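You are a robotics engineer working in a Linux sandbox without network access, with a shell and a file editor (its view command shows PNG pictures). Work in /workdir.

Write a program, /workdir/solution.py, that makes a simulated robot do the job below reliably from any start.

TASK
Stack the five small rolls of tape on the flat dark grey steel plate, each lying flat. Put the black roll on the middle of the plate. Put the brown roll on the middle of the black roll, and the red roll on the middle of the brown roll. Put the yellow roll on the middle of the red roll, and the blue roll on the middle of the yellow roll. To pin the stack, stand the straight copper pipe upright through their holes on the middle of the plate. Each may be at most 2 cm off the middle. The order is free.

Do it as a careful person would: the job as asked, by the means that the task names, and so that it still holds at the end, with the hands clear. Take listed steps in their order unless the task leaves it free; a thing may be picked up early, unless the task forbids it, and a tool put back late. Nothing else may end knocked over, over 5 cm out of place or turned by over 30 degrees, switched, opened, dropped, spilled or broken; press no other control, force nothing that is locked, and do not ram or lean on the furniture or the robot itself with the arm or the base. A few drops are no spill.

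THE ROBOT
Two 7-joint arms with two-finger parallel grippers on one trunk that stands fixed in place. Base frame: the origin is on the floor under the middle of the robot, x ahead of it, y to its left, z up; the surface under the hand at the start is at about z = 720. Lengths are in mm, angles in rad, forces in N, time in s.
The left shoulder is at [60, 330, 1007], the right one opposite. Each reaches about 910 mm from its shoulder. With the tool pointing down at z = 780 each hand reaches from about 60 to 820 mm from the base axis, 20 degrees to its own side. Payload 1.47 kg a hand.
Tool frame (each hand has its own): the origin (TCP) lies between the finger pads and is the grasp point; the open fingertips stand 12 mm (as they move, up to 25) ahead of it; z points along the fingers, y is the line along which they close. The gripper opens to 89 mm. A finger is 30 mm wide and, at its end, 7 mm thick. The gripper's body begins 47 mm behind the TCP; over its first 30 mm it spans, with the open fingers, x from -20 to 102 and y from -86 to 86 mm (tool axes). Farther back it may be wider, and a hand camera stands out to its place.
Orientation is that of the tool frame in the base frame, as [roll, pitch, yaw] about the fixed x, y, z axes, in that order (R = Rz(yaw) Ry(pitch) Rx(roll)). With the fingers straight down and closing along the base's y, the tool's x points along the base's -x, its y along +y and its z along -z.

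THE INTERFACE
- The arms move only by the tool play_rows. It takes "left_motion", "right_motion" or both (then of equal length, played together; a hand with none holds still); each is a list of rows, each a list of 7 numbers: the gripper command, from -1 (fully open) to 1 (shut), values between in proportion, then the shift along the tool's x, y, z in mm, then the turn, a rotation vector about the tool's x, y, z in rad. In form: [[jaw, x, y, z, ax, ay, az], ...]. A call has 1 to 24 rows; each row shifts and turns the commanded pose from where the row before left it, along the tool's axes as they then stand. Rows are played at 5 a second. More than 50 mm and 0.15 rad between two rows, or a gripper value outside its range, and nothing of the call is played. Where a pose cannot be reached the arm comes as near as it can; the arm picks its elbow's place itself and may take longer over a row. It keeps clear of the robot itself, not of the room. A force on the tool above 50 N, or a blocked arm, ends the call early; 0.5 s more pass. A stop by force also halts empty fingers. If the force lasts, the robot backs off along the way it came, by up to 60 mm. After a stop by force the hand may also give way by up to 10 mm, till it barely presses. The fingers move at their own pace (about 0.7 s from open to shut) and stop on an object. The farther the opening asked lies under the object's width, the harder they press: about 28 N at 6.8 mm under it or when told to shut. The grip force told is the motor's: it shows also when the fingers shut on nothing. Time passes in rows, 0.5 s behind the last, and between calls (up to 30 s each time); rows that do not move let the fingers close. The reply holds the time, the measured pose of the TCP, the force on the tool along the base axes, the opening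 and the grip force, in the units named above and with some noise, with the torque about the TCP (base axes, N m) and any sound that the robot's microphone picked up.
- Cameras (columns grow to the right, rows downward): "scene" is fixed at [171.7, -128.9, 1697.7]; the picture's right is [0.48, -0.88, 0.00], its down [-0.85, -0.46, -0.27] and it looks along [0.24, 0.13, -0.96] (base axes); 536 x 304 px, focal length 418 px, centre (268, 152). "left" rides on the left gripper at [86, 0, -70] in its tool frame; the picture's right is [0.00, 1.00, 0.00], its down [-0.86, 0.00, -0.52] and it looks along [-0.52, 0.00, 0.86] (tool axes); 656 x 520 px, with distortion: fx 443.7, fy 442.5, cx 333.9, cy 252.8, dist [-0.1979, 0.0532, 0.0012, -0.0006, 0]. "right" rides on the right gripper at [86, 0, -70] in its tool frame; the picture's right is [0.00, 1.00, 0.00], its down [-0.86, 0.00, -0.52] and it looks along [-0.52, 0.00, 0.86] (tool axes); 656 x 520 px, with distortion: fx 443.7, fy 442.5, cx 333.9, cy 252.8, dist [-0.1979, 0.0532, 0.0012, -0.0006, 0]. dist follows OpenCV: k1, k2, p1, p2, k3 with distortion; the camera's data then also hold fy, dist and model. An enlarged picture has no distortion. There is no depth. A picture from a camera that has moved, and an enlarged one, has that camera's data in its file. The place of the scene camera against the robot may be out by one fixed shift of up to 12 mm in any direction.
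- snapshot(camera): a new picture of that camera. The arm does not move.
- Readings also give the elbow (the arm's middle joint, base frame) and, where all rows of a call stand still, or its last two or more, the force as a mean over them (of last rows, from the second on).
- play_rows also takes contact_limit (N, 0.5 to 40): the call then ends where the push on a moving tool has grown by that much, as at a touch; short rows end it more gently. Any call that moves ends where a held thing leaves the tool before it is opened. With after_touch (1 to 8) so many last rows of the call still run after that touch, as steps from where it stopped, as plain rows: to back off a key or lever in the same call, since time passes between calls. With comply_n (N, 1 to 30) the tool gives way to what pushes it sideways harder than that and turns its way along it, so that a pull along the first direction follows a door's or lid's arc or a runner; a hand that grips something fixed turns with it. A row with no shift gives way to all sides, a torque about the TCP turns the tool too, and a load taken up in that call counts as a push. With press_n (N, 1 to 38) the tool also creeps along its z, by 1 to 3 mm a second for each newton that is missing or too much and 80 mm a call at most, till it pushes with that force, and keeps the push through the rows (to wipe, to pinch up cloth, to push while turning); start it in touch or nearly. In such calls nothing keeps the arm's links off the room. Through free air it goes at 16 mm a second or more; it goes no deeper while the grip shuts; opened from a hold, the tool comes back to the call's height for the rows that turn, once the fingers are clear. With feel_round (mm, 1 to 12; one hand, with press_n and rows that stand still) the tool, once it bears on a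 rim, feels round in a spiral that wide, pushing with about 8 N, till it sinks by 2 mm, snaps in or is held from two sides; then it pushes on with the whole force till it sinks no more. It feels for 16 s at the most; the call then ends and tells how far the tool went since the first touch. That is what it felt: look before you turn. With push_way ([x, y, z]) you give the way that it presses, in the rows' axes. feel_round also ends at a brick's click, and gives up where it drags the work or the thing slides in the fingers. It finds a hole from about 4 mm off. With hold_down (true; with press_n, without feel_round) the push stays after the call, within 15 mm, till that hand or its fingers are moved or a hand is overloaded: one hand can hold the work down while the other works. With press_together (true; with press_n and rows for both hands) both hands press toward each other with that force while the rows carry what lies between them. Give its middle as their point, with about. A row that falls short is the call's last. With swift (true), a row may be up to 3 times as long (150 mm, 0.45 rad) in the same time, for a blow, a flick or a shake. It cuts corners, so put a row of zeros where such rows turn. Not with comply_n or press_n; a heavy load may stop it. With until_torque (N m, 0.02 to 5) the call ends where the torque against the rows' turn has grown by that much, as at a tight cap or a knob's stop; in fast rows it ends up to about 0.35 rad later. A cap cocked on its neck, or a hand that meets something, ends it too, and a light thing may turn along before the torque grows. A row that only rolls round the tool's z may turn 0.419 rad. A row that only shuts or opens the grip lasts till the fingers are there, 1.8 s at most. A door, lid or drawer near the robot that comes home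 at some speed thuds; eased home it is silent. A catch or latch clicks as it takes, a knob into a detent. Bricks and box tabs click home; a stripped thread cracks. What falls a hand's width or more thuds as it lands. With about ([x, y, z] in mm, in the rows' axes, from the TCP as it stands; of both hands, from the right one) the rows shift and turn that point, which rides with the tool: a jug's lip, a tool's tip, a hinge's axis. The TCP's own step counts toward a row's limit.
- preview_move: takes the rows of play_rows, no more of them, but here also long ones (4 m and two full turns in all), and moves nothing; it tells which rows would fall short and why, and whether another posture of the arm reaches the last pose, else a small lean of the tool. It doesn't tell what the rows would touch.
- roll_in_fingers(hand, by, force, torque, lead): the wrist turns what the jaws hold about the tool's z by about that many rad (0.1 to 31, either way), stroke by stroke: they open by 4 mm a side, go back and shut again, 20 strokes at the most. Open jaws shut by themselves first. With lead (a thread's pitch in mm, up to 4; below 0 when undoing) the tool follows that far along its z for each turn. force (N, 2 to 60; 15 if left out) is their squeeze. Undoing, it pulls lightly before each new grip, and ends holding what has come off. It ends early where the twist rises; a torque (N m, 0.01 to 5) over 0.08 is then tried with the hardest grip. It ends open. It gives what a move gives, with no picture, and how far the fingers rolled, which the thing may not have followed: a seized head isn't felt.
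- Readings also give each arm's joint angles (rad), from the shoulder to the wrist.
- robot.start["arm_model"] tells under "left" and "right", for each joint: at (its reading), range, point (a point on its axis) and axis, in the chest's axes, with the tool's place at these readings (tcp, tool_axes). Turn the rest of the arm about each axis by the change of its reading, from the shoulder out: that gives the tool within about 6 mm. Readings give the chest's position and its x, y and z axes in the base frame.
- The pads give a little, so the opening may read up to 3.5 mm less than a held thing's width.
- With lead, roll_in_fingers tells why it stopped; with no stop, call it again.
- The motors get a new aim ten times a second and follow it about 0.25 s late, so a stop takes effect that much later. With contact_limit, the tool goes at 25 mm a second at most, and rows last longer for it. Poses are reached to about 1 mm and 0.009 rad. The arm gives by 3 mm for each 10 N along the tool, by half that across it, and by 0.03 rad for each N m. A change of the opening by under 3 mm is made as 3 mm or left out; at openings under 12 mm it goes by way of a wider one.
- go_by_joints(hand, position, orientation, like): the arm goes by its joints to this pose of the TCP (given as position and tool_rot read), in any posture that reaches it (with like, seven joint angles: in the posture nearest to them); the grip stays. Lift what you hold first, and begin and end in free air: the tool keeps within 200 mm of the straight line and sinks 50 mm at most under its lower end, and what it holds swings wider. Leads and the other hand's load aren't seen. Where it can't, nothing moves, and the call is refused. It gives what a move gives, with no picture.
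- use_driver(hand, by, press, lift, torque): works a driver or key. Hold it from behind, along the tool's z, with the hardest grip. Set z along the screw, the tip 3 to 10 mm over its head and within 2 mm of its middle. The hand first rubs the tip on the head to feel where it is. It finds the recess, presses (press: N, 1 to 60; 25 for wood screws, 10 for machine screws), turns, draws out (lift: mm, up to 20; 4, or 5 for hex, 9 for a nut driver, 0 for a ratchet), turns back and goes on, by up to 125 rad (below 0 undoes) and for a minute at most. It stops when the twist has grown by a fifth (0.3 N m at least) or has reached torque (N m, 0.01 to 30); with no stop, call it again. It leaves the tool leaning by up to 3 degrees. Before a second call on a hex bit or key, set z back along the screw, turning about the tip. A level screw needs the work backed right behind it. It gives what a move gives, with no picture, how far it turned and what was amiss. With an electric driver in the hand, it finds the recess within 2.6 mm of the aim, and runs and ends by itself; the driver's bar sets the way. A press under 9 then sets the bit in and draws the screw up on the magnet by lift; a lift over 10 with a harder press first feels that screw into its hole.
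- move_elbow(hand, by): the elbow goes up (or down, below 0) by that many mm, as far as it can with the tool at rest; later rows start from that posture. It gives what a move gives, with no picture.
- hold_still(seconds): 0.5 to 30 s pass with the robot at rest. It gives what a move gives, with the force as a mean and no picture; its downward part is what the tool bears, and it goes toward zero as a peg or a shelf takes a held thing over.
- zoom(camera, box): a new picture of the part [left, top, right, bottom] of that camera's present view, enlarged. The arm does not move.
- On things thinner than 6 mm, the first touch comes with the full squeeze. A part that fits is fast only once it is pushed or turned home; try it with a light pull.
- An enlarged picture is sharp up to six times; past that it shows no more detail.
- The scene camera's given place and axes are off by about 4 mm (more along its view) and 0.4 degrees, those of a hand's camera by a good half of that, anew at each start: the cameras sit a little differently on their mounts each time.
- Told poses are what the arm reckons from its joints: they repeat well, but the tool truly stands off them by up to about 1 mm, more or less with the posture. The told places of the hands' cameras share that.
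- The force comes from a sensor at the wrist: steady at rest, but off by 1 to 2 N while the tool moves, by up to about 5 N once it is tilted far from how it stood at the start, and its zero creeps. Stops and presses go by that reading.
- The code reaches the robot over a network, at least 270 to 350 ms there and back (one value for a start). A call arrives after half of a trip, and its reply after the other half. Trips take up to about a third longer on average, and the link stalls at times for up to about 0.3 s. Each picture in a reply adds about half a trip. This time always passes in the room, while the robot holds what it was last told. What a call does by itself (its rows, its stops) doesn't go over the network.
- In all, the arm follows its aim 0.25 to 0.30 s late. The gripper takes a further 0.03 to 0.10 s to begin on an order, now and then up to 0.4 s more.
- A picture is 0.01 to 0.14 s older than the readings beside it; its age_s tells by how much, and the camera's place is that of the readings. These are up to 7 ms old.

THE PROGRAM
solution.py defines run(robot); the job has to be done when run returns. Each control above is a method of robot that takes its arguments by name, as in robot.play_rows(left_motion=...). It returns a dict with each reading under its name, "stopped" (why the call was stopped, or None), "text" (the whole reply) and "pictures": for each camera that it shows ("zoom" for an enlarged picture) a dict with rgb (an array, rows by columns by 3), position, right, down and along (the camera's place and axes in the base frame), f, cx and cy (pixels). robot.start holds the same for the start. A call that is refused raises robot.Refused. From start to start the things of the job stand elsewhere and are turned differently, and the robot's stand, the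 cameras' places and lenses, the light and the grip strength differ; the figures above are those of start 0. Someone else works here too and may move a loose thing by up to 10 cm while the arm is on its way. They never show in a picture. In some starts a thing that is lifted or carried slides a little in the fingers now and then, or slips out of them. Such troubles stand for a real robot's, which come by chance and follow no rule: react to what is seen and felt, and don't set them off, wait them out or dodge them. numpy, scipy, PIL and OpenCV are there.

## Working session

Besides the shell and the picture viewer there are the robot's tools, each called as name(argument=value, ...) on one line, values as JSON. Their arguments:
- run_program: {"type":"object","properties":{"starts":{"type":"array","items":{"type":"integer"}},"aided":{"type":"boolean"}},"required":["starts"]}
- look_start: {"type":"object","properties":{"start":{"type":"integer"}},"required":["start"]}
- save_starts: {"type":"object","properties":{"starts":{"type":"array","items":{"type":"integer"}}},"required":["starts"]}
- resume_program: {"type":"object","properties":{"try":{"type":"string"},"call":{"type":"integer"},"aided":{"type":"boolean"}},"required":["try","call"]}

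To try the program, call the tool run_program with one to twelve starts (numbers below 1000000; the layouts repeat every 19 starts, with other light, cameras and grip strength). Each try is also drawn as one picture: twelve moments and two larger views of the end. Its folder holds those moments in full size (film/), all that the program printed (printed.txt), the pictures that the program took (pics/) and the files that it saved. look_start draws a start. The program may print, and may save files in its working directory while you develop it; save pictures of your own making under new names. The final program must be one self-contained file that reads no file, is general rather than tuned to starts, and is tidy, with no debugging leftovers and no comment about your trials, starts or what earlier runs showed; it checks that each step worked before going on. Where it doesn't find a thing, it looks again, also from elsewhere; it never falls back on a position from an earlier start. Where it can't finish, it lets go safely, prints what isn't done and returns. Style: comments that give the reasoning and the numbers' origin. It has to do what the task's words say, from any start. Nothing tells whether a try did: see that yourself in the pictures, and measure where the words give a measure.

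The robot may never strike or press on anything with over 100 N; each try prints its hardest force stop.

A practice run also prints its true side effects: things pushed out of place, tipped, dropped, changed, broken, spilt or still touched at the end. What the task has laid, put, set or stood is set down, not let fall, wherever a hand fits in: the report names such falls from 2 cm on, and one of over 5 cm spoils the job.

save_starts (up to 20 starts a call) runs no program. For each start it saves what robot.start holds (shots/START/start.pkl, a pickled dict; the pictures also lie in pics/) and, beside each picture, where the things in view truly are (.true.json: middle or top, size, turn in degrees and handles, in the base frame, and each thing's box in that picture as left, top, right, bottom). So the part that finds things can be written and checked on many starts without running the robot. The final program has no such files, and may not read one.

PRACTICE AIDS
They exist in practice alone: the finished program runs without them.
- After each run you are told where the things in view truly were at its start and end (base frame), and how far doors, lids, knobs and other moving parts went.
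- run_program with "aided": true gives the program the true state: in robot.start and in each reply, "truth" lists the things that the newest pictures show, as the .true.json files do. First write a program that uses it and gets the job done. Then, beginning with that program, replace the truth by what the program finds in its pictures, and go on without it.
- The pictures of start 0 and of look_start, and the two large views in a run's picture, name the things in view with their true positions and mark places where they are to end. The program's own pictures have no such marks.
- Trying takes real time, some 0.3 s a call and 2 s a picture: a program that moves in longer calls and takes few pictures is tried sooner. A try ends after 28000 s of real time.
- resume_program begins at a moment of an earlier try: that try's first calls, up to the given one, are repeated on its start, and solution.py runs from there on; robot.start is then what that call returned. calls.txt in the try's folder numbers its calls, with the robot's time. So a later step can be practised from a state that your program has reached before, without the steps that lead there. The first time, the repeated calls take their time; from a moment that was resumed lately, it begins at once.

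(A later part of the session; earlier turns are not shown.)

```bash
cd /workdir; cat src/d_arms.py src/e_bench.py
```

```text
# ------------------------------------------------------------------------------------ moving the arms

class Arms:
    """The robot's calls in terms of poses (position, tool axes) in the base frame."""

    # From the arm model: the wrist lies 247 mm behind the TCP and 76 mm off the tool's axis,
    # and at most 649 mm from the shoulder. The last 15 mm are left unused.
    FLANGE, WRIST_OFFSET, STRETCH = 247.0, 76.0, 634.0
    # The joints when parked: the whole arm in one upright plane, so that none is near an end.
    HOME = np.array([0.0, -0.75, 0.0, 2.62, 0.0, 0.74, 0.0])

    def __init__(self, robot):
        self.robot, self.reading = robot, robot.start
        self.chest, self.model = np.array(robot.start["chest position"]), robot.start["arm_model"]
        self.shoulder = {hand: self.chest + self.model[hand]["point"][0] for hand in HANDS}
        self.aim = {hand: self.pose(hand) for hand in HANDS}
        self.opening = {hand: FULL_OPENING for hand in HANDS}

    def pose(self, hand):
        return (np.array(self.reading[hand + "_position"], float),
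                Rot.from_euler("xyz", self.reading[hand + "_tool_rot"]).as_matrix())

    def width(self, hand):
        return self.reading[hand + "_gripper_width"]

    def joints(self, hand):
        return np.array(self.reading[hand + "_joint angles"])

    def parking(self, hand):
        """High over the bench's front edge; a change of posture may sink 50 mm from there."""
        return np.array([440.0, self.shoulder[hand][1], HIGH + 70]), tool_axes(0.0, LOOK_DOWN)

    # -- the arm's shape

    def outward(self, hand, position):
        return bearing(position - self.shoulder[hand])

    def wrist(self, hand, position, axes):
        flange = position - self.FLANGE * axes[:, 2]
        back = self.shoulder[hand] - flange
        return flange + self.WRIST_OFFSET * unit(back - (back @ axes[:, 2]) * axes[:, 2])

    def reaches(self, hand, position, axes):
        wrist = self.wrist(hand, position, axes)
        # Nearer than 170 mm to the shoulder the arm folds onto itself; between the shoulders is the trunk.
        trunk = wrist[0] < self.shoulder[hand][0] + 110 and abs(wrist[1]) < abs(self.shoulder[hand][1])
        return 170 < np.linalg.norm(wrist - self.shoulder[hand]) < self.STRETCH and not trunk

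    def skin(self, hand, position, axes, shape):
        """Points on a shape that rides with the tool, and on the forearm; the elbow stands above that line."""
        wrist = self.wrist(hand, position, axes)
        back = unit(self.shoulder[hand] - wrist)
        return np.concatenate([position + shape @ axes.T, rod_points(wrist - 45 * back, wrist + 250 * back, 52, 20)])

    def bones(self, hand, position, axes):
        """The middle line of the hand and the arm, to keep the two arms apart."""
        flange = position - self.FLANGE * axes[:, 2]
        return np.concatenate([np.linspace(position, flange, 9), [position + axes @ CAMERA_AT],
                               np.linspace(self.wrist(hand, position, axes), self.shoulder[hand], 14)])

    def kinematics(self, hand, joints):
        """The tool's position and axes, and each joint's point and axis, at these joint angles."""
        model = self.model[hand]
        points, hinges = np.array(model["point"]), np.array(model["axis"])
        turn, shift = np.eye(3), self.chest
        for k, step in enumerate(Rot.from_rotvec(hinges * (joints - model["at"])[:, None]).as_matrix()):
            pivot = turn @ points[k] + shift
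            turn = turn @ step
            shift = pivot - turn @ points[k]
            points[k], hinges[k] = pivot, turn @ hinges[k]
        return turn @ model["tcp"] + shift, turn @ np.transpose(model["tool_axes"]), points, hinges

    def foretell(self, hand, path):
        """Points on the forearm all along a path from the parking place, and the most that the joints have to
        turn (rad) for a metre or rad of the tool's motion. None if a joint would near its end.

        The arm follows its rows with the least joint motion, so its posture can be worked out."""
        joints, forearm, gearing = self.HOME, [], 0.0
        # 0.3 rad are kept in hand for corrections. The elbow's ends are a matter of reach.
        low, high = np.transpose(self.model[hand]["range"]) + np.outer([0.3, -0.3], [1, 1, 1, 0, 1, 1, 1])
        for goal, goal_axes in path:
            for _ in range(2):
                position, axes, points, hinges = self.kinematics(hand, joints)
                error = np.append((goal - position) / 1000, Rot.from_matrix(goal_axes @ axes.T).as_rotvec())
                jacobian = np.vstack([np.cross(hinges, position - points).T / 1000, hinges.T])
                joints = joints + jacobian.T @ np.linalg.solve(jacobian @ jacobian.T + 1e-5 * np.eye(6), error)
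            if (joints < low).any() or (joints > high).any() or not self.reaches(hand, goal, goal_axes):
                return None
            gearing = max(gearing, 1 / np.linalg.svd(jacobian, compute_uv=False)[-1])
            # The forearm runs 340 mm along the fifth joint's axis and bulges along the sixth's.
            back = hinges[4] * np.sign(hinges[4] @ (points[3] - points[4]))
            rod = rod_points(points[4] - 45 * back, points[4] + 380 * back, 52, 25)
            forearm += [rod + aside * hinges[5] for aside in (-55, 0, 55)]
        return np.concatenate(forearm), gearing

    # -- motions

    def sweep(self, hand, start, goal):
        """Poses, about a row apart, straight from one pose to another.

        The last joint can't pass the pose in which the camera faces the shoulder, so the tool
        turns the other way round."""
        azimuths, leans = [], []
        for position, axes in (start, goal):
            outward = self.outward(hand, position)
            azimuths.append(outward + wrap(azimuth_of(axes) - outward))
            leans.append(Rot.from_rotvec(-azimuths[-1] * UP) * Rot.from_matrix(axes))
        tip = (leans[0].inv() * leans[1]).as_rotvec()
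        count = int(np.ceil(max(np.linalg.norm(goal[0] - start[0]) / 36,
                                np.hypot(azimuths[1] - azimuths[0], np.linalg.norm(tip)) / 0.12, 1))) + 1
        turns = (Rot.from_rotvec(np.outer(np.linspace(*azimuths, count), UP)) * leans[0]
                 * Rot.from_rotvec(np.outer(np.linspace(0, 1, count), tip)))
        return list(zip(np.linspace(start[0], goal[0], count), turns.as_matrix()))

    def rows(self, hand, path, step):
        """Rows that lead through a path's poses, at most step mm and 0.13 rad each (the limit is 0.15)."""
        jaw = float(np.clip(1 - 2 * self.opening[hand] / FULL_OPENING, -1, 1))
        rows, (position, axes) = [], self.aim[hand]
        for goal, goal_axes in path:
            turn = Rot.from_matrix(axes.T @ goal_axes).as_rotvec()
            count = int(np.ceil(max(np.linalg.norm(goal - position) / step, np.linalg.norm(turn) / 0.13, 1e-3)))
            for k in range(count):
                now = axes @ Rot.from_rotvec(turn * k / count).as_matrix()
                rows.append([jaw, *(now.T @ (goal - position) / count).tolist(), *(turn / count).tolist()])
            position, axes = goal, goal_axes
        return rows

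    def play(self, paths, step=40.0, touch=None):
        """Move one or both hands along their paths; with touch (N), stop at a push that strong.

        Returns whether all rows were played and the hands arrived."""
        rows = {hand: self.rows(hand, path, step) for hand, path in paths.items()}
        count = max(map(len, rows.values())) + (0 if touch else 1)  # a row at rest lets the arm settle
        for motion in rows.values():
            motion += [[motion[0][0]] + [0.0] * 6] * (count - len(motion))
        options = {"contact_limit": touch} if touch else {}
        for first in range(0, count, 24):
            motions = {hand + "_motion": motion[first:first + 24] for hand, motion in rows.items()}
            self.reading = self.robot.play_rows(**motions, **options)
            cut_short = bool(self.reading["stopped"]) or "out of reach" in self.reading["text"]
            if cut_short:
                break
        done = not cut_short
        for hand, path in paths.items():
            (position, axes), (goal, goal_axes) = self.pose(hand), path[-1]
            arrived = np.linalg.norm(position - goal) < 8 and Rot.from_matrix(axes.T @ goal_axes).magnitude() < 0.06
            done = done and arrived
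            # Rows go on from the commanded pose; after a stop that is about where the tool stands.
            self.aim[hand] = (goal, goal_axes) if arrived and not cut_short else (position, axes)
        return done

    def shift(self, hand, by, step=40.0, touch=None):
        position, axes = self.aim[hand]
        return self.play({hand: [(position + by, axes)]}, step, touch)

    def trim(self, hand, position, axes):
        """Go to a pose near by as the readings see it, whatever lies between them and the commanded pose."""
        (aim, aim_axes), (now, now_axes) = self.aim[hand], self.pose(hand)
        return self.play({hand: [(aim + position - now, axes @ now_axes.T @ aim_axes)]}, 20.0)

    def grip(self, hand, opening):
        self.opening[hand] = opening
        self.reading = self.robot.play_rows(**{hand + "_motion": self.rows(hand, [self.aim[hand]], 1.0)})

    def draw_in(self):
        """From wherever the hands start to the parking places, with nothing known of the bench yet.

        Up and toward the shoulder leads away from all that stands or hangs there."""
        paths = {}
        for hand in HANDS:
            (position, axes), parking, joints = self.pose(hand), self.parking(hand), self.joints(hand)
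            out = level(position - self.shoulder[hand])
            position = level(self.shoulder[hand]) + unit(out) * min(np.linalg.norm(out), 400) + parking[0][2] * UP
            # Undoing half of the last joint's turn settles which way round the tool has to go.
            axes = Rot.from_rotvec(-self.kinematics(hand, joints)[3][6] * joints[6] / 2).as_matrix() @ axes
            paths[hand] = self.sweep(hand, (position, axes), parking)
        self.play(paths)

    def straighten(self, hand):
        """Bring a parked arm, whose elbow drifts as it works, back into the posture that plans begin from."""
        if np.abs(self.joints(hand) - self.HOME).max() > 0.15:
            position, axes = self.parking(hand)
            self.reading = self.robot.go_by_joints(hand=hand, position=position.tolist(), like=self.HOME.tolist(),
                                                   orientation=Rot.from_matrix(axes).as_euler("xyz").tolist())
            self.aim[hand] = self.pose(hand)
# --------------------------------------------------------------------------- what is known of the bench

FLAT = 0.15  # a roll's tilt is seen to 0.04 rad; leaning on the plate's edge it is 0.2 or more


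def seat(count):
    """The height of the stack's top when it holds so many rolls."""
    return TABLE + PLATE_HEIGHT + count * ROLL_HEIGHT


def near_rod(start, end, radius):
    """The grid cells within a radius of a line, seen from above."""
    way, offset = (end - start)[:2], GRID - start[:2]
    share = np.clip(offset @ way / max(way @ way, 1e-6), 0, 1)
    return np.linalg.norm(offset - share[..., None] * way, axis=2) < radius


class Bench:
    """The places of the things, how far the job has got, and the clutter round them."""

    def __init__(self):
        self.calibration = Calibration()
        self.clutter = np.zeros(GRID.shape[:2])
        self.ceiling = np.full(GRID.shape[:2], np.inf)
        self.plate = self.pipe = None
        self.rolls = {}  # colour: the middle of that roll's upper face
        self.leaning = {}  # colour: that face's normal, for the rolls that don't lie flat
        self.front = np.inf  # the bench top is known to be there from this x on
        self.moves = dict.fromkeys(ORDER, 0)  # how often each roll may have changed its place
        self.stacked = 0  # so many rolls, in their order, lie on the plate
        self.offsets = {}  # colour: how far a stacked roll lies off the plate's middle
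        self.pinned = False

    def note(self, ring):
        """Take a close sight of a roll as its place, and learn the camera's errors from it."""
        colour = ring["colour"]
        if colour not in self.rolls or apart(ring["centre"], self.rolls[colour]) > 3:
            self.moves[colour] += 1
        self.rolls[colour] = ring["centre"]
        if self.lies_flat(ring["centre"]) and abs(ring["excess"]) < 0.6:
            self.calibration.add(ring, f"{colour} {self.moves[colour]}", ring["centre"][2])
            self.calibration.solve()

    @staticmethod
    def lies_flat(top):
        return np.isclose(top[2], [TABLE + ROLL_HEIGHT] + [seat(count) for count in range(1, 6)]).any()

    def take_stock(self, stations):
        """Work everything out anew from a survey: three views from each station."""
        # One search plane finds rolls within 20 mm of it; before any work all are on the bench top.
        planes = [TABLE + ROLL_HEIGHT] if not any(self.moves.values()) else [TABLE + 22, TABLE + 57, TABLE + 92]
        finds = [find for views in stations for find in rings_in_stereo(views, planes)]
        sights = {}
        for colour in ORDER:
            self.moves[colour] += 1
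            group = strongest_cluster([find for find in finds if find["colour"] == colour], 15,
                                      lambda find: len(find["rings"]))
            rings = [ring for find in group for ring in find["rings"]]
            if not rings or angle_between(common_axis(rings, UP), UP) > FLAT:
                continue
            guess = np.median([find["centre"] for find in group], 0)
            sights[colour] = guess, [ring["view"] for ring in rings]
            # A focal length that is 1.5 % off puts the bench top 6 mm too high or too low.
            for ring in rings if abs(guess[2] - TABLE - ROLL_HEIGHT) < 8 else ():
                self.calibration.add(ring, f"{colour} {self.moves[colour]}", TABLE + ROLL_HEIGHT)
        self.calibration.solve()
        views = [view for views in stations for view in views]
        for view in views:
            view.correct(self.calibration.error[view.hand])

        # A find with all four holes weighs several times as much as one with three.
        plates = strongest_cluster([plate for plate in map(find_plate, views) if plate], 8, lambda p: p["score"] - 2.6)
        if plates and max(plate["score"] for plate in plates) > 3.2:
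            self.plate = dict(max(plates, key=lambda plate: plate["score"]),
                              centre=np.median([plate["centre"] for plate in plates], 0))
        elif not (self.plate and any(plate_in_place(view, self.plate) for view in views)):
            self.plate = None
        self.rolls, self.leaning = {}, {}
        for colour, (guess, seen_in) in sights.items():
            rings = [ring for ring in (fit_ring(view, guess, reach=7.0) for view in seen_in) if ring]
            self.rolls[colour] = self.settled(triangulate(rings)) if len(rings) > 1 else guess
        # From one side, a leaning roll can pass for a flat one that lies higher than the bench top.
        sure = [colour for colour, top in self.rolls.items() if np.isclose(top[2], TABLE + ROLL_HEIGHT)]
        for colour, (face, normal) in find_leaning(views, [colour for colour in ORDER if colour not in sure]).items():
            if angle_between(normal, UP) > FLAT:
                self.rolls[colour], self.leaning[colour] = face, normal
            else:
                self.rolls.setdefault(colour, self.settled(face))
        self.front = min([self.front] + [top[0] for top in self.rolls.values()])
        self.clutter = height_map([sweep_depths(views[0], views[1:]) for views in stations])
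        if self.plate:
            self.count_stack()
        # A pipe up on the plate seems to shift by 7 mm either way from station to station.
        pipes = strongest_cluster([pipe for views in stations for view in views[:2] for pipe in find_pipes(view)],
                                  16, lambda pipe: 1)
        self.pipe = pipe_in_space(pipes) if pipes else None
        if self.pipe and self.plate:  # its image in the steel misleads the fits, so its height is taken as known
            centre, lying = self.pipe["centre"], seat(0) + PIPE_RADIUS
            if self.shapes()["plate"][0][cells(centre)] and centre[2] < lying + 5:
                self.pipe = dict(centre=np.append(centre[:2], lying), axis=unit(level(self.pipe["axis"])))
        for area, height in self.shapes(8.0).values():  # the things of the job move, so they're kept apart
            self.clutter[area & (self.clutter < height + 25)] = 0

    def settled(self, top):
        """A roll's measured place, put at the height of a roll lying flat if it is near one."""
        heights = [TABLE + ROLL_HEIGHT]
        if self.plate and apart(top, self.plate["centre"]) < 90:
            heights += [seat(count) for count in range(1, 6)]
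        nearest = min(heights, key=lambda z: abs(z - top[2]))
        return np.append(top[:2], nearest if abs(nearest - top[2]) < 4 else top[2])

    def count_stack(self):
        """How many of the stacked rolls are still in place. Only the top one shows: its height tells the rest."""
        middle = self.plate["centre"]
        pile_height = np.median(self.clutter[near_rod(middle, middle, ROLL_RADIUS - 4)])
        while self.stacked:
            colour = ORDER[self.stacked - 1]
            top = self.rolls.get(colour)
            if top is None and pile_height > seat(self.stacked) - ROLL_HEIGHT / 2:
                break  # there, but covered by something
            if top is not None and apart(top, middle + self.offsets[colour]) < 4 and abs(top[2] - seat(self.stacked)) < 5:
                break
            self.stacked -= 1
        for count, colour in enumerate(ORDER[:self.stacked], 1):
            shows = count == self.stacked and colour in self.rolls
            place = self.rolls[colour] if shows else middle + self.offsets[colour]
            self.rolls[colour] = np.append(place[:2], seat(count))
            self.leaning.pop(colour, None)

    def shapes(self, margin=0.0):
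        """The grid cells that each thing of the job covers, and its height."""
        shapes = {}
        for colour, top in self.rolls.items():
            normal = self.leaning.get(colour, UP)
            shapes[colour] = (near_rod(top, top - ROLL_HEIGHT * normal, ROLL_RADIUS + margin),
                              top[2] + ROLL_RADIUS * np.hypot(*normal[:2]))
        if self.plate:
            turn, offset = self.plate["turn"], GRID - self.plate["centre"][:2]
            local = offset @ np.array([heading(turn), heading(turn + np.pi / 2)])[:, :2].T
            shapes["plate"] = (np.abs(local) < PLATE_SIZE / 2 + margin).all(2), seat(0)
        if self.pinned:
            top = self.rolls[ORDER[-1]]
            shapes["pipe"] = near_rod(top, top, PIPE_RADIUS + margin), seat(0) + PIPE_LENGTH
        elif self.pipe:
            ends = pipe_ends(self.pipe)
            shapes["pipe"] = near_rod(*ends, PIPE_RADIUS + margin), max(ends[0][2], ends[1][2]) + PIPE_RADIUS
        return shapes

    def obstacles(self, *but):
        height = self.clutter.copy()
        for name, (area, top) in self.shapes().items():
            if name not in but:
                height[area] = np.maximum(height[area], top)
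        return Obstacles(height)

    def headroom(self, points):
        """By how much the points may rise under what hangs over the bench."""
        return float((self.ceiling[cells(points)] - points[:, 2]).min())

    def stack_parts(self):
        return ("plate",) + ORDER[:self.stacked]

    def bore(self):
        """Where, from the plate's middle, the way down through the stacked rolls is widest."""
        offsets = np.array([self.offsets[colour] for colour in ORDER[:self.stacked]] or [np.zeros(3)])
        return (offsets.min(0) + offsets.max(0)) / 2

    def stack_top(self):
        """The point where the next thing goes: in line with that way, wherever the top roll was last seen."""
        if self.stacked == 0:
            return self.plate["centre"]
        colour = ORDER[self.stacked - 1]
        return self.rolls[colour] - self.offsets[colour] + self.bore()

    def inward(self, place):
        """A step of up to 150 mm away from the bench's front edge that ends well before the stack."""
        return np.clip(self.plate["centre"][0] - 100 - place[0], 0, 150) * heading(0)

    def free_spot(self, near, radius):
        """The nearest place on the bench top with so much room round it; or else the roomiest."""
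        room = ndimage.distance_transform_edt(self.obstacles().grown[0] == 0) * CELL
        room = np.minimum(room, GRID[..., 0] - self.front + 20)
        room[np.abs(GRID[..., 1]) > 350] = 0  # where both cameras have looked from close by
        if room.max() < 0.7 * radius:
            raise Setback("there is no free spot on the bench")
        places = GRID[room >= min(radius, room.max())]
        return np.append(places[np.linalg.norm(places - near[:2], axis=1).argmin()], TABLE)
```

```bash
cd /workdir; sed -n 1,360p src/f_job.py
```

```text
# ------------------------------------------------------------------------------------------- the job

# Survey stations: the camera's x and y, and the tool's azimuth in degrees. Each hand covers its half
# of the bench; the two azimuths let the calibration tell a shifted camera from a shifted roll.
STATIONS = {"right": ((420, -350, -40), (660, -380, -40), (660, -130, 40), (420, -120, 40)),
            "left": ((420, 50, -40), (660, 30, -40), (660, 270, 40), (420, 280, 40))}
STATION_SHIFTS = ((0, 0), (35, 60), (-35, -60))  # a repeated survey looks from elsewhere
STEREO_STEPS = ((0, 0, 0), (25, -43, 0), (-25, -43, 0))  # a station's three views in the camera's axes
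SURVEY_HEIGHT = 1130.0  # of the camera; the fingers then pass 60 mm over a spray can
PIPE_HOVER = 30.0  # the pipe is lined up with its lower end this far over the stack
LOOK_RISE = 45.0  # the last look at a thing is taken this far over its grasp
AZIMUTHS = np.radians(np.arange(-180, 180, 10))
SURVEYS = 12  # so often the bench is looked over before the job is given up


def roll_grasp(top, azimuth, lean, normal=UP):
    """The pose that holds a roll with this upper face, the pads ending 2 mm short of its lower face.

    Azimuth and lean are those of the hand once the roll has been turned flat."""
    return (top + normal * (2 + pad_drop(2 * ROLL_RADIUS, lean) - ROLL_HEIGHT),
            turn_onto(UP, normal) @ tool_axes(azimuth, lean))


def over_seat(position, axes):
    """A pose behind and above a roll's place, from which the camera sees that place past the held roll."""
    return position - 55 * heading(azimuth_of(axes)) + LOOK_RISE * UP, axes


def pipe_grasp(pipe, way, lean, along):
    """The pose that takes the lying pipe so far from its middle, with the camera's side toward way."""
    position = pipe["centre"] + along * way + upper_side(way) * (1.5 + pad_drop(2 * PIPE_RADIUS, lean) - PIPE_RADIUS)
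    return position, turn_onto(unit(level(way)), way) @ tool_axes(bearing(way), lean)


def quarter_turn(lean):
    """For a pipe that is taken by an end at this lean: where to take it, and the lean that stands it up.

    Only its last 30 mm stay over the stack, so the pads may cover 27.5 of them."""
    upright = lean - np.copysign(np.pi / 2, lean)
    return -np.sign(lean) * (PIPE_LENGTH / 2 + pad_drop(2 * PIPE_RADIUS, upright) - 27.5), upright


def pipe_look(pipe, azimuth):
    """From 200 mm over the pipe, and a little ahead of it, both ends show past the fingers."""
    axes = tool_axes(azimuth, np.radians(15))
    return pipe["centre"] + 200 * UP + 30 * heading(azimuth) - axes @ CAMERA_AT, axes


def other(hand):
    return HANDS[1 - HANDS.index(hand)]


def best_plan(plans, cost):
    """Of (rating, plan) pairs, the plan that rates best less its cost, or None. Costs are slow to work out."""
    best_score, best = -np.inf, None
    for rating, plan in sorted(plans, key=lambda pair: -pair[0]):
        if rating <= best_score:
            break
        score = rating - cost(*plan)
        if score > best_score:
            best_score, best = score, plan
    return best


class Job:
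    def __init__(self, robot):
        self.robot, self.arms, self.bench = robot, Arms(robot), Bench()
        self.knows_ceiling = False
        self.held = None  # the hand, the thing's name and width, its skin in tool axes, and where it came from
        self.misses = []  # hands and poses that met something or were out of reach

    # -- looking

    def look(self, hand):
        view = View(self.robot.snapshot(camera=hand)["pictures"][hand], hand)
        view.correct(self.bench.calibration.error[hand])
        view.mask_fingers(self.arms.width(hand))
        return view

    def scan(self, stations):
        """Three pictures, 50 mm apart, from each station (the camera's place and the tool's axes) of each hand."""
        arms, triples = self.arms, []
        self.park_both()
        arms.opening = dict.fromkeys(HANDS, FULL_OPENING)
        for pair in zip(*(stations[hand] for hand in HANDS)):
            views = {hand: [] for hand in HANDS}
            for step in STEREO_STEPS:
                goals = [(eye + axes @ (CAMERA_AXES @ step - CAMERA_AT), axes) for eye, axes in pair]
                if not arms.play({hand: arms.sweep(hand, arms.aim[hand], goal) for hand, goal in zip(HANDS, goals)}):
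                    raise Setback("a hand didn't get to its place in the survey")
                for hand in HANDS:
                    views[hand].append(self.look(hand))
            triples += views.values()
        return triples

    def survey(self, number):
        bench = self.bench
        if not self.knows_ceiling:
            # Looking ahead and 15 degrees down, the cameras see all that hangs as low as the wrists go.
            axes = tool_axes(0.0, LOOK_DOWN + np.radians(75))
            triples = self.scan({hand: [(np.array([380.0, side * y, 1240.0]), axes) for y in (170, 300)]
                                 for hand, side in zip(HANDS, (1, -1))})
            bench.ceiling = ceiling_map([sweep_depths(views[0], views[1:]) for views in triples])
            self.knows_ceiling = True
        # The stereo steps and the camera's own body take up 70 mm ahead of a station.
        farthest = GRID[..., 0][bench.ceiling < SURVEY_HEIGHT + 50].min(initial=np.inf) - 70
        ahead, aside = STATION_SHIFTS[number % 3]
        bench.take_stock(self.scan({hand: [(np.array([min(x + ahead, farthest), y + aside, SURVEY_HEIGHT]),
                                            tool_axes(np.radians(degrees), LOOK_DOWN))
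                                           for x, y, degrees in STATIONS[hand]] for hand in HANDS}))

    def sight_roll(self, view, colour):
        """The roll of this colour at or near its known place, or None."""
        known = self.bench.rolls[colour]
        rings = [fit_ring(view, known, reach=5.0)]
        if not (rings[0] and rings[0]["colour"] == colour and abs(rings[0]["excess"]) < 1.2):
            rings = find_rings(view, known[2], known, 140.0)
        ring = next((ring for ring in rings if ring["colour"] == colour), None)
        if ring:
            self.bench.note(ring)
        return ring

    # -- choosing poses

    def rate(self, hand, poses, shape, obstacles):
        """How good these poses are for a hand: room first, then an easy wrist. None if they won't do."""
        arms, worst = self.arms, np.inf
        for position, axes in poses:
            twist = abs(wrap(azimuth_of(axes) - arms.outward(hand, position)))
            if not arms.reaches(hand, position, axes) or twist > np.radians(152):
                return None
            skin = arms.skin(hand, position, axes, shape)
            room = obstacles.clearance(skin)
            lift = max(obstacles.lift_needed(skin), LOOK_RISE)
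            if (room < -8 or skin[:, 2].min() < TABLE or self.bench.headroom(skin) < lift
                    or not arms.reaches(hand, position + lift * UP, axes)):
                return None
            misses = sum(hand == who and np.linalg.norm(position - where) < 30
                         and Rot.from_matrix(axes.T @ how).magnitude() < 0.4 for who, where, how in self.misses)
            # A stretched arm has nothing in hand for corrections, and a folded one swings its elbow about.
            stretch = np.linalg.norm(arms.wrist(hand, position, axes) - arms.shoulder[hand])
            strain = max(stretch - 580, 0) / 15 + max(210 - stretch, 0) / 15
            worst = min(worst, min(room, 15) + 0.2 * room - 2 * twist - strain - 25 * misses)
        return worst

    def route(self, hand, start, goal, shape, obstacles):
        """Poses from over one pose to over another, as high as the clutter asks; None if there's no way."""
        straight = self.arms.sweep(hand, start, goal)
        arch = np.sin(np.linspace(0, np.pi, len(straight)))
        for bow in (0, 60, 120):  # toward the robot, to pass in front of what hangs over the bench
            poses = [(at - bow * share * heading(0), axes) for (at, axes), share in zip(straight, arch)]
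            skins = [self.arms.skin(hand, *pose, shape) for pose in poses]
            z = np.array([at[2] for at, _ in poses])
            need = ndimage.maximum_filter1d(z + [max(obstacles.lift_needed(skin), 0) for skin in skins], 3)
            lifts = np.minimum(np.maximum.accumulate(need), np.maximum.accumulate(need[::-1])[::-1]) - z
            if all(self.bench.headroom(skin) >= lift for skin, lift in zip(skins, lifts)):
                return [(at + lift * UP, axes) for (at, axes), lift in zip(poses, lifts)]
        return None

    def effort(self, hand, stops, shape, obstacles):
        """What it costs, in the ratings' units, to take the whole arm from its parking place through these
        poses and back; infinite if that can't be done."""
        arms, path = self.arms, []
        stops = [arms.parking(hand), *stops, arms.parking(hand)]
        for start, goal in zip(stops, stops[1:]):
            way = self.route(hand, start, goal, shape, obstacles)
            if way is None:
                return np.inf
            path += arms.sweep(hand, start, way[0]) + way + arms.sweep(hand, way[-1], goal)
        rest = arms.bones(other(hand), *arms.parking(other(hand)))
        foretold = all(gap(arms.bones(hand, *pose), rest) >= 150 for pose in path) and arms.foretell(hand, path)
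        if not foretold or obstacles.clearance(foretold[0]) < 10 or self.bench.headroom(foretold[0]) < 0:
            return np.inf
        # An easy posture has a gearing of 10 to 20. Far above that, the elbow may swing anywhere.
        return np.clip(foretold[1] - 20, 0, 100) / 10

    def best_azimuth(self, hand, azimuths, poses_at, shape, obstacles):
        """The best rating, and its azimuth, of the poses that a function gives for each azimuth."""
        rated = [(self.rate(hand, poses_at(azimuth), shape, obstacles), azimuth) for azimuth in azimuths]
        return max(((score, azimuth) for score, azimuth in rated if score is not None), default=(-np.inf, None))

    def plan_roll(self, colour, place):
        """Hand, lean and the two azimuths for carrying a roll to a place. One lean for both lays it level."""
        bench, shape = self.bench, hand_points(ROLL_OPENING)
        top, normal, goal = bench.rolls[colour], bench.leaning.get(colour, UP), place + ROLL_HEIGHT * UP
        on_stack = top[2] > seat(0) + 9 and apart(top, bench.plate["centre"]) < 20
        at_pick = bench.obstacles(colour, *bench.stack_parts() * int(on_stack))
        at_place = bench.obstacles(colour, *bench.stack_parts())
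        # Turning a roll flat from its edge takes the hand from one steep lean to the opposite one.
        leans = (20, 10, 30, 0, 38, -10) + (46, 54, -25, -36) * (colour in bench.leaning)
        plans = []
        for hand, degrees in itertools.product(HANDS, leans):
            lean = np.radians(degrees)
            # A leaning roll is taken across its level diameter.
            azimuths = bearing(normal) + np.array([0, np.pi]) if colour in bench.leaning else AZIMUTHS
            pick, pick_azimuth = self.best_azimuth(
                hand, azimuths, lambda a: [roll_grasp(top, a, lean, normal)], shape, at_pick)
            put, put_azimuth = self.best_azimuth(
                hand, AZIMUTHS, lambda a: [roll_grasp(goal, a, lean), over_seat(*roll_grasp(goal, a, lean))],
                shape, at_place)
            # At about 20 degrees the camera has the roll in the middle of its picture.
            score = pick + put - abs(degrees - 20) / 8 - apart(top, self.arms.shoulder[hand]) / 150
            plans.append((score, (hand, lean, pick_azimuth, put_azimuth)))

        def cost(hand, lean, pick_azimuth, put_azimuth):
            pick, put = roll_grasp(top, pick_azimuth, lean, normal), roll_grasp(goal, put_azimuth, lean)
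            return self.effort(hand, [pick, over_seat(*put), put], shape, at_pick)

        plan = best_plan(plans, cost)
        if not plan:
            raise Setback(f"no hand can get at the {colour} roll")
        return plan

    def plan_pipe_look(self, hand, azimuth):
        """A pose for the last look at the pipe, turned as little from the grasp's azimuth as may be; or None."""
        shape, obstacles = hand_points(PIPE_OPENING), self.bench.obstacles()
        looks = (pipe_look(self.bench.pipe, azimuth + turn) for turn in sorted(AZIMUTHS[::3], key=abs))
        return next((pose for pose in looks if (self.rate(hand, [pose], shape, obstacles) or 0) > 0), None)

    def plan_pin(self):
        """How to take the pipe by an end and stand it in the stack, or None.

        Gives the grasp (hand, pose of the last look, way, lean, place along the pipe), the tool's axes
        at the hole, and the onlooker's pose."""
        bench, shape, pipe = self.bench, hand_points(PIPE_OPENING), self.bench.pipe
        at_pick, at_hole = bench.obstacles("pipe"), bench.obstacles("pipe", *bench.stack_parts())
        hole, plans = bench.stack_top(), []
        # A small lean lays the longest stretch of the pipe between the pads. Below 0 it leaves the
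        # fingers pointing outward after the quarter turn, with no twist of the wrist.
        for hand, sign, degrees in itertools.product(HANDS, (1, -1), (-22, -15, -30, 22, 35, 50)):
            way, lean = sign * pipe["axis"], np.radians(degrees)
            along, upright = quarter_turn(lean)
            position, axes = pipe_grasp(pipe, way, lean, along)
            pick, look = self.rate(hand, [(position, axes)], shape, at_pick), self.plan_pipe_look(hand, bearing(way))
            if pick is None or look is None:
                continue
            tip = axes.T @ (pipe["centre"] + np.sign(lean) * way * PIPE_LENGTH / 2 - position)
            # Fingers that point back toward the shoulder would bend the wrist to its limit.
            for skew in np.radians(np.arange(-75, 76, 15)):
                turned = tool_axes(self.arms.outward(hand, hole) + skew + np.pi * (upright < 0), upright)
                poses = [(np.append(hole[:2], z) - turned @ tip, turned) for z in (seat(5) + PIPE_HOVER, seat(0))]
                put = self.rate(hand, poses, shape, at_hole)
                if put is not None:
                    stops = [look, (position, axes), (position + bench.inward(pipe["centre"]), axes), *poses]
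                    # The quarter turn is easiest with little twist of the wrist on top of it.
                    twist = abs(wrap(azimuth_of(turned) - azimuth_of(axes)))
                    score = pick + put - abs(skew) - 4 * twist - abs(degrees + 22) / 12
                    plans.append((score, ((hand, look, way, lean, along), stops)))
        while plan := best_plan(plans, lambda grasp, stops: self.effort(grasp[0], stops, shape, at_hole)):
            grasp, stops = plan
            turned, bones = stops[-1][1], np.concatenate([self.arms.bones(grasp[0], *pose) for pose in stops[-2:]])
            onlooker = self.plan_onlooker(other(grasp[0]), turned[:, 1], bones)
            if onlooker:
                return grasp, turned, onlooker
            plans = [pair for pair in plans if pair[1] is not plan]
        return None

    def plan_pipe_aside(self):
        """How to take the pipe anywhere along its length and lay it in the open: the grasp, and the pose there."""
        bench, shape, plans = self.bench, hand_points(PIPE_OPENING), []
        # The fingers need 25 mm more than half the pipe's length, at whichever end they take it next.
        spot = bench.free_spot(bench.pipe["centre"], PIPE_LENGTH / 2 + 25) + PIPE_RADIUS * UP
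        obstacles = bench.obstacles("pipe")
        for hand, sign, degrees, along in itertools.product(HANDS, (1, -1), (0, 20, -20, 40), (0, 25, -25, 50, -50)):
            way, lean = sign * bench.pipe["axis"], np.radians(degrees)
            pose, look = pipe_grasp(bench.pipe, way, lean, along), self.plan_pipe_look(hand, bearing(way))
            pick = self.rate(hand, [pose], shape, obstacles)
            if pick is not None and look is not None:
                put, azimuth = self.best_azimuth(
                    hand, AZIMUTHS, lambda a: [pipe_grasp(dict(centre=spot), heading(a), lean, along)], shape, obstacles)
                if azimuth is not None:
                    stops = [look, pose, pipe_grasp(dict(centre=spot), heading(azimuth), lean, along)]
                    plans.append((pick + put - abs(along) / 25, ((hand, look, way, lean, along), stops)))
        plan = best_plan(plans, lambda grasp, stops: self.effort(grasp[0], stops, shape, obstacles))
        if not plan:
            raise Setback("no hand can get at the pipe")
        return plan[0], plan[1][-1]

    def plan_onlooker(self, hand, line, bones):
        """A pose that looks at the stack's top from the side, along a line, clear of the other arm's bones."""
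        shape, obstacles, plans = hand_points(FULL_OPENING), self.bench.obstacles(), []
        for side, skew, rise, flipped in itertools.product((1, -1), (0, 12, -12, 24, -24), (44, 36, 52), (0, 1)):
            toward = bearing(side * line) + np.radians(skew)
            slant = np.radians(90 - rise)
            # From 320 mm away the picture holds the hole and the whole pipe, at 0.7 mm a pixel.
            eye = self.bench.stack_top() + 50 * UP + 320 * (heading(toward) * np.sin(slant) + UP * np.cos(slant))
            axes = tool_axes(toward + np.pi, LOOK_DOWN + slant) if flipped else tool_axes(toward, LOOK_DOWN - slant)
            position = eye - axes @ CAMERA_AT
            score = self.rate(hand, [(position, axes)], shape, obstacles)
            if score is not None and gap(self.arms.bones(hand, position, axes), bones) > 150:
                plans.append((score - abs(skew) / 4 - abs(rise - 44) / 8, (position, axes)))
        return best_plan(plans, lambda *pose: self.effort(hand, [pose], shape, obstacles))

    # -- moving

    def shape(self, hand):
        """The skin of the hand and of what it holds, in tool axes."""
        shape = hand_points(self.arms.width(hand))
        return np.concatenate([shape, self.held["skin"]]) if self.held and self.held["hand"] == hand else shape

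    def move(self, hand, path, step=40.0, touch=None):
        """Follow a path that should be free. A miss is noted, so that the next plan avoids that pose."""
        arrived = self.arms.play({hand: path}, step, touch)
        self.check_hold()
        if not arrived:
            self.misses.append((hand, *path[-1]))
            raise Setback(f"the {hand} hand didn't get to {np.round(path[-1][0])}")

    def travel(self, hand, position, axes, down=True):
        """Go up as far as the clutter asks, across, and down; the way down is felt for where room is short."""
        arms, obstacles, shape = self.arms, self.bench.obstacles(), self.shape(hand)
        path = self.route(hand, arms.aim[hand], (position, axes), shape, obstacles)
        if path is None:
            self.misses.append((hand, position, axes))
            raise Setback(f"the {hand} hand has no way to {np.round(position)}")
        tight = obstacles.clearance(arms.skin(hand, position, axes, shape)) < 15
        # The arm lags behind its rows and would cut the two corners, so each gets a row at rest.
        self.move(hand, path[:1] + path + path[-1:] + [(position, axes)] * (down and not tight))
        if down and tight:
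            self.move(hand, [(position, axes)], 5.0, touch=7.0)

    def rise(self, hand, by, step=40.0, touch=None):
        """Go straight up by so much, or as far as what hangs over the bench allows."""
        room = self.bench.headroom(self.arms.skin(hand, *self.arms.aim[hand], self.shape(hand)))
        self.arms.shift(hand, np.clip(room, 0, by) * UP, step, touch)

    def park(self, hand):
        """Go to the parking place and into the posture that all plans begin from."""
        arms = self.arms
        for _ in range(5):
            try:
                if np.linalg.norm(arms.aim[hand][0] - arms.parking(hand)[0]) > 10:
                    self.travel(hand, *arms.parking(hand))
                return arms.straighten(hand)
            except Setback:
                # Up and toward the shoulder leads away from the things, and eases the joints.
                self.rise(hand, 30.0, 5.0, touch=7.0)
                arms.shift(hand, 40 * unit(level(arms.shoulder[hand] - arms.aim[hand][0])), 5.0, touch=7.0)
        raise Setback(f"the {hand} hand can't get back to its parking place")

    def park_both(self):
        """The higher hand goes first: the other may be under it."""
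        for hand in sorted(HANDS, key=lambda hand: -self.arms.aim[hand][0][2]):
            self.park(hand)

    def lower(self, hand, depth, step):
        """Go straight down by depth at most, till something is touched; returns how far is left."""
        floor = self.arms.pose(hand)[0][2] - depth
        self.arms.shift(hand, -depth * UP, step, touch=4.0)  # twice the sensor's error in motion
        self.check_hold()
        return self.arms.pose(hand)[0][2] - floor

    def line_up(self, hand, position, axes, within=0.7):
        """Bring the tool onto a pose near by; one move alone may end 1.5 mm off."""
        for _ in range(3):
            now, now_axes = self.arms.pose(hand)
            if np.linalg.norm(now - position) < within and Rot.from_matrix(now_axes.T @ axes).magnitude() < within / 70:
                break
            self.arms.trim(hand, position, axes)
            self.check_hold()
```

```bash
cd /workdir; sed -n 361,700p src/f_job.py
```

```text
    def check_hold(self):
        # The pads give by up to 3.5 mm.
        if self.held and abs(self.arms.width(self.held["hand"]) - self.held["width"] + 1.5) > 4.5:
            raise Setback(f"the {self.held['name']} isn't held as it should be")

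    def take(self, hand, name, width, position, axes, skin):
        """Go down round a thing and shut. Returns False, with the hand raised again, if that failed."""
        arms = self.arms
        self.line_up(hand, np.append(position[:2], arms.pose(hand)[0][2]), axes, 1.2)
        left = self.lower(hand, arms.pose(hand)[0][2] - position[2], 5.0)
        opening = arms.opening[hand]
        if left < 3:
            self.line_up(hand, position, axes, 1.6)
            arms.grip(hand, 0)
            if abs(arms.width(hand) - width + 1.5) < 4.5:
                at, turn = arms.pose(hand)
                self.held = dict(hand=hand, name=name, width=width, skin=(skin - at) @ turn, home=(at, turn),
                                 opening=opening)
                return True
            arms.grip(hand, opening)
        self.misses.append((hand, position, axes))
        arms.shift(hand, LOOK_RISE * UP)
        return False

    def release(self):
        hand = self.held["hand"]
        self.arms.grip(hand, self.held["opening"])
        self.held = None
        self.arms.shift(hand, (LOOK_RISE + 10) * UP, 15.0)

    def lay_down(self, position, axes):
        """Carry what is held to about this pose, feel for the bench and let go."""
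        hand = self.held["hand"]
        self.travel(hand, position + 25 * UP, axes)
        self.lower(hand, 35.0, 3.0)
        self.release()

    def let_go(self):
        """After a setback: lay what is still held where it came from, or else down where the hand is."""
        if self.held and self.arms.width(self.held["hand"]) > 10:
            hand = self.held["hand"]
            self.held["width"] = self.arms.width(hand)
            try:
                self.lay_down(*self.held["home"])
            except (Setback, self.robot.Refused) as trouble:
                print("While laying it back:", trouble)
                if self.held and self.arms.width(hand) > 10:
                    self.arms.shift(hand, (TABLE + 15 - self.arms.pose(hand)[0][2]) * UP, 3.0, touch=4.0)
        if self.held:
            self.release()

    # -- the rolls

    def pick_roll(self, colour, place):
        """Take a roll so that it can be put on a place; returns the hand, and azimuth and lean for there."""
        arms, bench = self.arms, self.bench
        for _ in range(5):
            self.park_both()
            hand, lean, azimuth, put_azimuth = self.plan_roll(colour, place)
            arms.opening[hand] = ROLL_OPENING
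            planned, normal = bench.rolls[colour], bench.leaning.get(colour, UP)
            position, axes = roll_grasp(planned, azimuth, lean, normal)
            self.travel(hand, position + LOOK_RISE * UP, axes)
            # A leaning roll may show the camera only its edge; it has just been seen in a survey.
            if colour not in bench.leaning and not self.sight_roll(self.look(hand), colour):
                self.rise(hand, 150.0)  # from this much higher the picture reaches over 100 mm to all sides
                if not self.sight_roll(self.look(hand), colour):
                    raise Setback(f"the {colour} roll is no longer where it was")
            elif apart(bench.rolls[colour], planned) < 6:
                top = bench.rolls[colour]
                skin = rod_points(top, top - ROLL_HEIGHT * normal, ROLL_RADIUS)
                if self.take(hand, colour + " roll", 2 * ROLL_RADIUS, *roll_grasp(top, azimuth, lean, normal), skin):
                    at, turn = arms.pose(hand)
                    self.held["ring"] = turn.T @ (top - at), turn.T @ normal
                    del bench.rolls[colour]
                    bench.leaning.pop(colour, None)
                    return hand, put_azimuth, lean
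                if colour in bench.leaning:
                    break
        raise Setback(f"the {colour} roll couldn't be taken")

    def measure_held_roll(self, view):
        """Find how the roll sits in the fingers now; returns by how much its middle has moved in them."""
        at, axes = self.arms.pose(self.held["hand"])
        middle, normal = self.held["ring"]
        for ahead, sag in itertools.product((0, 6, -6), (0, 6, 12)):
            guess = at + axes @ middle + ahead * heading(azimuth_of(axes)) - sag * UP
            ring = fit_ring(view, guess, axes @ normal, reach=5.0, free=True)
            if ring and ring["support"] > 0.6:
                self.held["ring"] = axes.T @ (ring["centre"] - at), axes.T @ ring["axis"]
                return np.linalg.norm(self.held["ring"][0] - middle)
        raise Setback(f"the {self.held['name']} can't be made out in the fingers")

    def pose_for_roll(self, place, axes):
        """The pose, near these axes, in which the held roll lies flat on a place."""
        middle, normal = self.held["ring"]
        if angle_between(axes @ normal, UP) > 0.025:  # less than that lays itself flat
            axes = turn_onto(axes @ normal, UP) @ axes
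        return place + ROLL_HEIGHT * UP - axes @ middle, axes

    def set_roll_down(self, hand, colour, place, axes):
        """From over a place: line up, check the hold once more, touch down, let go and measure the result."""
        arms = self.arms
        for _ in range(4):
            position, axes = self.pose_for_roll(place, axes)
            over = np.append(position[:2], max(arms.aim[hand][0][2], position[2] + 5))
            self.move(hand, [(over, axes), (over, axes), (position + 5 * UP, axes)], 15.0)
            self.line_up(hand, position + 5 * UP, axes)
            if self.measure_held_roll(self.look(hand)) < 0.8:
                break
        left = self.lower(hand, 10.0, 1.0)
        if not 0.3 < left < 9:  # the touch is due after 5 mm, give or take the measuring errors
            raise Setback(f"the {colour} roll didn't touch down where it should")
        self.release()
        self.bench.rolls[colour] = place + ROLL_HEIGHT * UP
        self.bench.moves[colour] += 1
        ring = self.sight_roll(self.look(hand), colour)
        if not ring or abs(ring["excess"]) > 0.6:
            raise Setback(f"the {colour} roll doesn't lie flat where it was put")
        return level(ring["centre"] - place)

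    def sight_seat(self, view):
        """Check on the plate or the stack's top roll."""
        bench = self.bench
        if bench.stacked:
            if not self.sight_roll(view, ORDER[bench.stacked - 1]):
                raise Setback("the stack is no longer where it was")
        elif not plate_in_place(view, bench.plate):
            raise Setback("the plate is no longer where it was")

    def stack_next(self):
        bench, colour = self.bench, ORDER[self.bench.stacked]
        for _ in range(3):
            hand, azimuth, lean = self.pick_roll(colour, bench.stack_top())
            position, axes = over_seat(*roll_grasp(bench.stack_top() + ROLL_HEIGHT * UP, azimuth, lean))
            # The plate's holes lie wide apart, so it's looked at from higher up than a roll.
            self.travel(hand, position + (0 if bench.stacked else 40) * UP, axes)
            view = self.look(hand)
            self.sight_seat(view)
            self.measure_held_roll(view)
            offset = self.set_roll_down(hand, colour, bench.stack_top(), axes)
            # The holes leave the pipe 4 mm on each side, of which a roll may use up 2.5. The lowest
            # roll only has to be near the plate's middle: the others then follow it.
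            if np.linalg.norm(offset) < (2.5 if bench.stacked else 6.0):
                bench.offsets[colour] = offset + bench.bore()
                bench.stacked += 1
                return
        raise Setback(f"the {colour} roll won't lie on the middle")

    def set_aside(self, colour):
        """Lay a roll flat on a free spot of the bench top, with room for the fingers round it."""
        bench = self.bench
        spot = bench.free_spot(bench.rolls[colour], ROLL_RADIUS + 35)
        _, azimuth, lean = self.pick_roll(colour, spot)
        self.lay_down(*roll_grasp(spot + ROLL_HEIGHT * UP, azimuth, lean))
        bench.rolls[colour] = spot + ROLL_HEIGHT * UP
        bench.moves[colour] += 1

    def clear_up(self):
        """Set aside, from the top down, what leans, lies on another roll, or lies where the next roll is to go."""
        bench = self.bench
        if bench.pipe and bench.stacked < 5 and bench.shapes(ROLL_RADIUS + 25)["pipe"][0][cells(bench.stack_top())]:
            self.set_pipe_aside()
        for colour in sorted(set(bench.rolls) - set(ORDER[:bench.stacked]), key=lambda colour: -bench.rolls[colour][2]):
            top = bench.rolls[colour]
            in_the_way = colour != ORDER[bench.stacked] and apart(top, bench.stack_top()) < 70
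            if in_the_way or colour in bench.leaning or not bench.lies_flat(top):
                self.set_aside(colour)

    # -- the pipe

    def take_pipe(self, hand, look, way, lean, along):
        """Look at the pipe once more and take it. Returns False if it had moved, or wasn't caught."""
        arms, bench, planned = self.arms, self.bench, self.bench.pipe
        arms.opening[hand] = PIPE_OPENING
        self.travel(hand, *look)
        pipe = fit_lying_pipe(self.look(hand), planned["centre"], planned["axis"])
        if not pipe:
            self.rise(hand, 180.0)
            found = find_pipes(self.look(hand), planned["centre"], 200.0)
            if not found:
                raise Setback("the pipe is no longer where it was")
            bench.pipe = found[0]
            return False
        bench.pipe = pipe
        position, axes = pipe_grasp(pipe, pipe["axis"] * np.sign(pipe["axis"] @ way), lean, along)
        self.travel(hand, position + LOOK_RISE * UP, axes)
        if not self.take(hand, "pipe", 2 * PIPE_RADIUS, position, axes, rod_points(*pipe_ends(pipe), PIPE_RADIUS)):
            return False
        at, turn = arms.pose(hand)
        far_end = pipe["axis"] * np.sign(pipe["axis"] @ (pipe["centre"] - at))
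        self.held["pipe"] = turn.T @ (pipe["centre"] - at), turn.T @ far_end
        bench.pipe = None
        return True

    def set_pipe_aside(self):
        for _ in range(3):
            self.park_both()
            grasp, (position, axes) = self.plan_pipe_aside()
            if self.take_pipe(*grasp):
                middle, way = self.held["pipe"]
                self.lay_down(position, axes)
                self.bench.pipe = dict(centre=np.append((position + axes @ middle)[:2], TABLE + PIPE_RADIUS),
                                       axis=unit(level(axes @ way)))
                return
        raise Setback("the pipe couldn't be taken")

    def pick_pipe(self):
        """Take the pipe by an end; returns the hand, its axes at the hole, and the onlooker's pose."""
        for _ in range(5):
            self.park_both()
            plan = self.plan_pin()
            if not plan:  # neither end is free
                self.set_pipe_aside()
                continue
            (hand, *grasp), turned, onlooker = plan
            inward = self.bench.inward(self.bench.pipe["centre"])
            if self.take_pipe(hand, *grasp):
                # A pipe rolls, so it's brought well over the bench before it's lifted and turned.
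                position, axes = self.arms.aim[hand]
                self.travel(hand, position + inward, axes, down=False)
                return hand, turned, onlooker
        raise Setback("the pipe couldn't be taken")

    def pose_for_pipe(self, tip, axes):
        """The pose, near these axes, in which the held pipe hangs plumb with its lower end at a point."""
        middle, way = self.held["pipe"]
        axes = turn_onto(axes @ way, -UP) @ axes
        return tip - axes @ (middle + way * PIPE_LENGTH / 2), axes

    def measure_held_pipe(self, view, reach):
        """Find how the pipe hangs, in the onlooker's view. The pads fix it along their closing line."""
        at, axes = self.arms.pose(self.held["hand"])
        top = self.bench.rolls[ORDER[-1]]
        ring = fit_ring(view, top, reach=5.0)
        if not ring or apart(ring["centre"], top) > 5:
            raise Setback("the stack is no longer where it was")
        # Shifting the view sideways till the top roll is where it is known to be cancels the view's error.
        aside = unit(np.cross(UP, top - view.position))
        view.position = view.position + aside * ((top - ring["centre"]) @ aside)
        middle, way = self.held["pipe"]
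        centre, axis = at + axes @ middle, axes @ way
        for window in (reach, 3.0):
            sides = fit_pipe_sides(view, centre, axis, span=(-25.0, 56.0), reach=window)  # under the fingers
            if not sides:
                raise Setback("the pipe can't be made out in the fingers")
            centre, axis = meet_plane(view, *sides, at, axes[:, 1])
        self.held["pipe"] = axes.T @ (centre - at), axes.T @ axis
        return centre + axis * PIPE_LENGTH / 2, axis

    def pin(self):
        arms, bench = self.arms, self.bench
        hand, axes, onlooker = self.pick_pipe()
        self.travel(hand, *self.pose_for_pipe(bench.stack_top() + PIPE_HOVER * UP, axes))
        self.travel(other(hand), *onlooker)
        # If it catches on a rim twice, some measure is off: it's then tried 3 mm to each side.
        for aside in [np.zeros(3)] * 2 + [3 * heading(azimuth_of(axes) + k * np.pi / 2) for k in (1, 3, 0, 2)]:
            over = bench.stack_top() + aside + PIPE_HOVER * UP
            for count in range(5):
                position, axes = self.pose_for_pipe(over, axes)
                self.move(hand, [(position, axes)], 20.0)
                self.line_up(hand, position, axes)
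                tip, way = self.measure_held_pipe(self.look(other(hand)), 6.0 if count else 20.0)
                if apart(tip, over) < 1.2 and angle_between(way, -UP) < 0.015:
                    break
            hover = arms.aim[hand]
            # The lowest roll's rim lies 18 mm over the plate: a touch before the last 13 is a rim. From
            # there it goes slowly, and the touch may be early or late if the pipe has slid in the fingers.
            left = self.lower(hand, tip[2] - seat(0) - 12, 4.0)
            if left < 2 and self.lower(hand, 22.0, 1.2) > 0.5:
                break
            self.move(hand, [hover], 10.0)
        else:
            # The roll whose rim it last met is out of line, so the stack is built anew from there.
            bench.stacked = int(np.clip(round((left + 12) / ROLL_HEIGHT) - 1, 0, 4))
            raise Setback("the pipe won't go down through the holes")
        self.release()
        bench.pinned = pipe_stands_out(self.look(other(hand)), bench.stack_top())
        if not bench.pinned:
            raise Setback("the pipe doesn't show over the stack")

    def look_for_pin(self):
        """With no pipe on the bench, see from the side whether it stands in the stack."""
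        for hand in HANDS:
            self.park_both()
            line = self.bench.stack_top() - self.arms.shoulder[hand]
            onlooker = self.plan_onlooker(hand, line, self.arms.bones(other(hand), *self.arms.parking(other(hand))))
            if onlooker and not self.bench.pinned:
                self.travel(hand, *onlooker)
                self.bench.pinned = pipe_stands_out(self.look(hand), self.bench.stack_top())

    # -- the whole

    def missing(self):
        bench = self.bench
        return (["plate"] * (not bench.plate) + ["pipe"] * (not bench.pipe)
                + [colour + " roll" for colour in ORDER if colour not in bench.rolls])

    def work(self):
        """Do as much as the things that were found allow."""
        bench = self.bench
        while bench.plate and bench.stacked < 5:
            self.clear_up()
            if ORDER[bench.stacked] not in bench.rolls:
                break
            self.stack_next()
        if bench.stacked == 5:
            self.pin() if bench.pipe else self.look_for_pin()
        if not bench.pinned:
            raise Setback("not found: " + ", ".join(self.missing()))


def run(robot):
    job = Job(robot)
    job.arms.draw_in()
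    for number in range(SURVEYS):
        try:
            job.survey(number)
            job.work()
            break
        except (Setback, robot.Refused) as trouble:
            print("Setback:", trouble)
            job.let_go()
    try:
        job.park_both()
    except (Setback, robot.Refused) as trouble:
        print("At the end:", trouble)
    bench = job.bench
    undone = [f"the {colour} roll isn't stacked" for colour in ORDER[bench.stacked:]]
    undone += ["the pipe isn't standing in the stack"] * (not bench.pinned)
    print("Not done: " + "; ".join(undone) if undone else "Done: five rolls stacked and pinned.")
```

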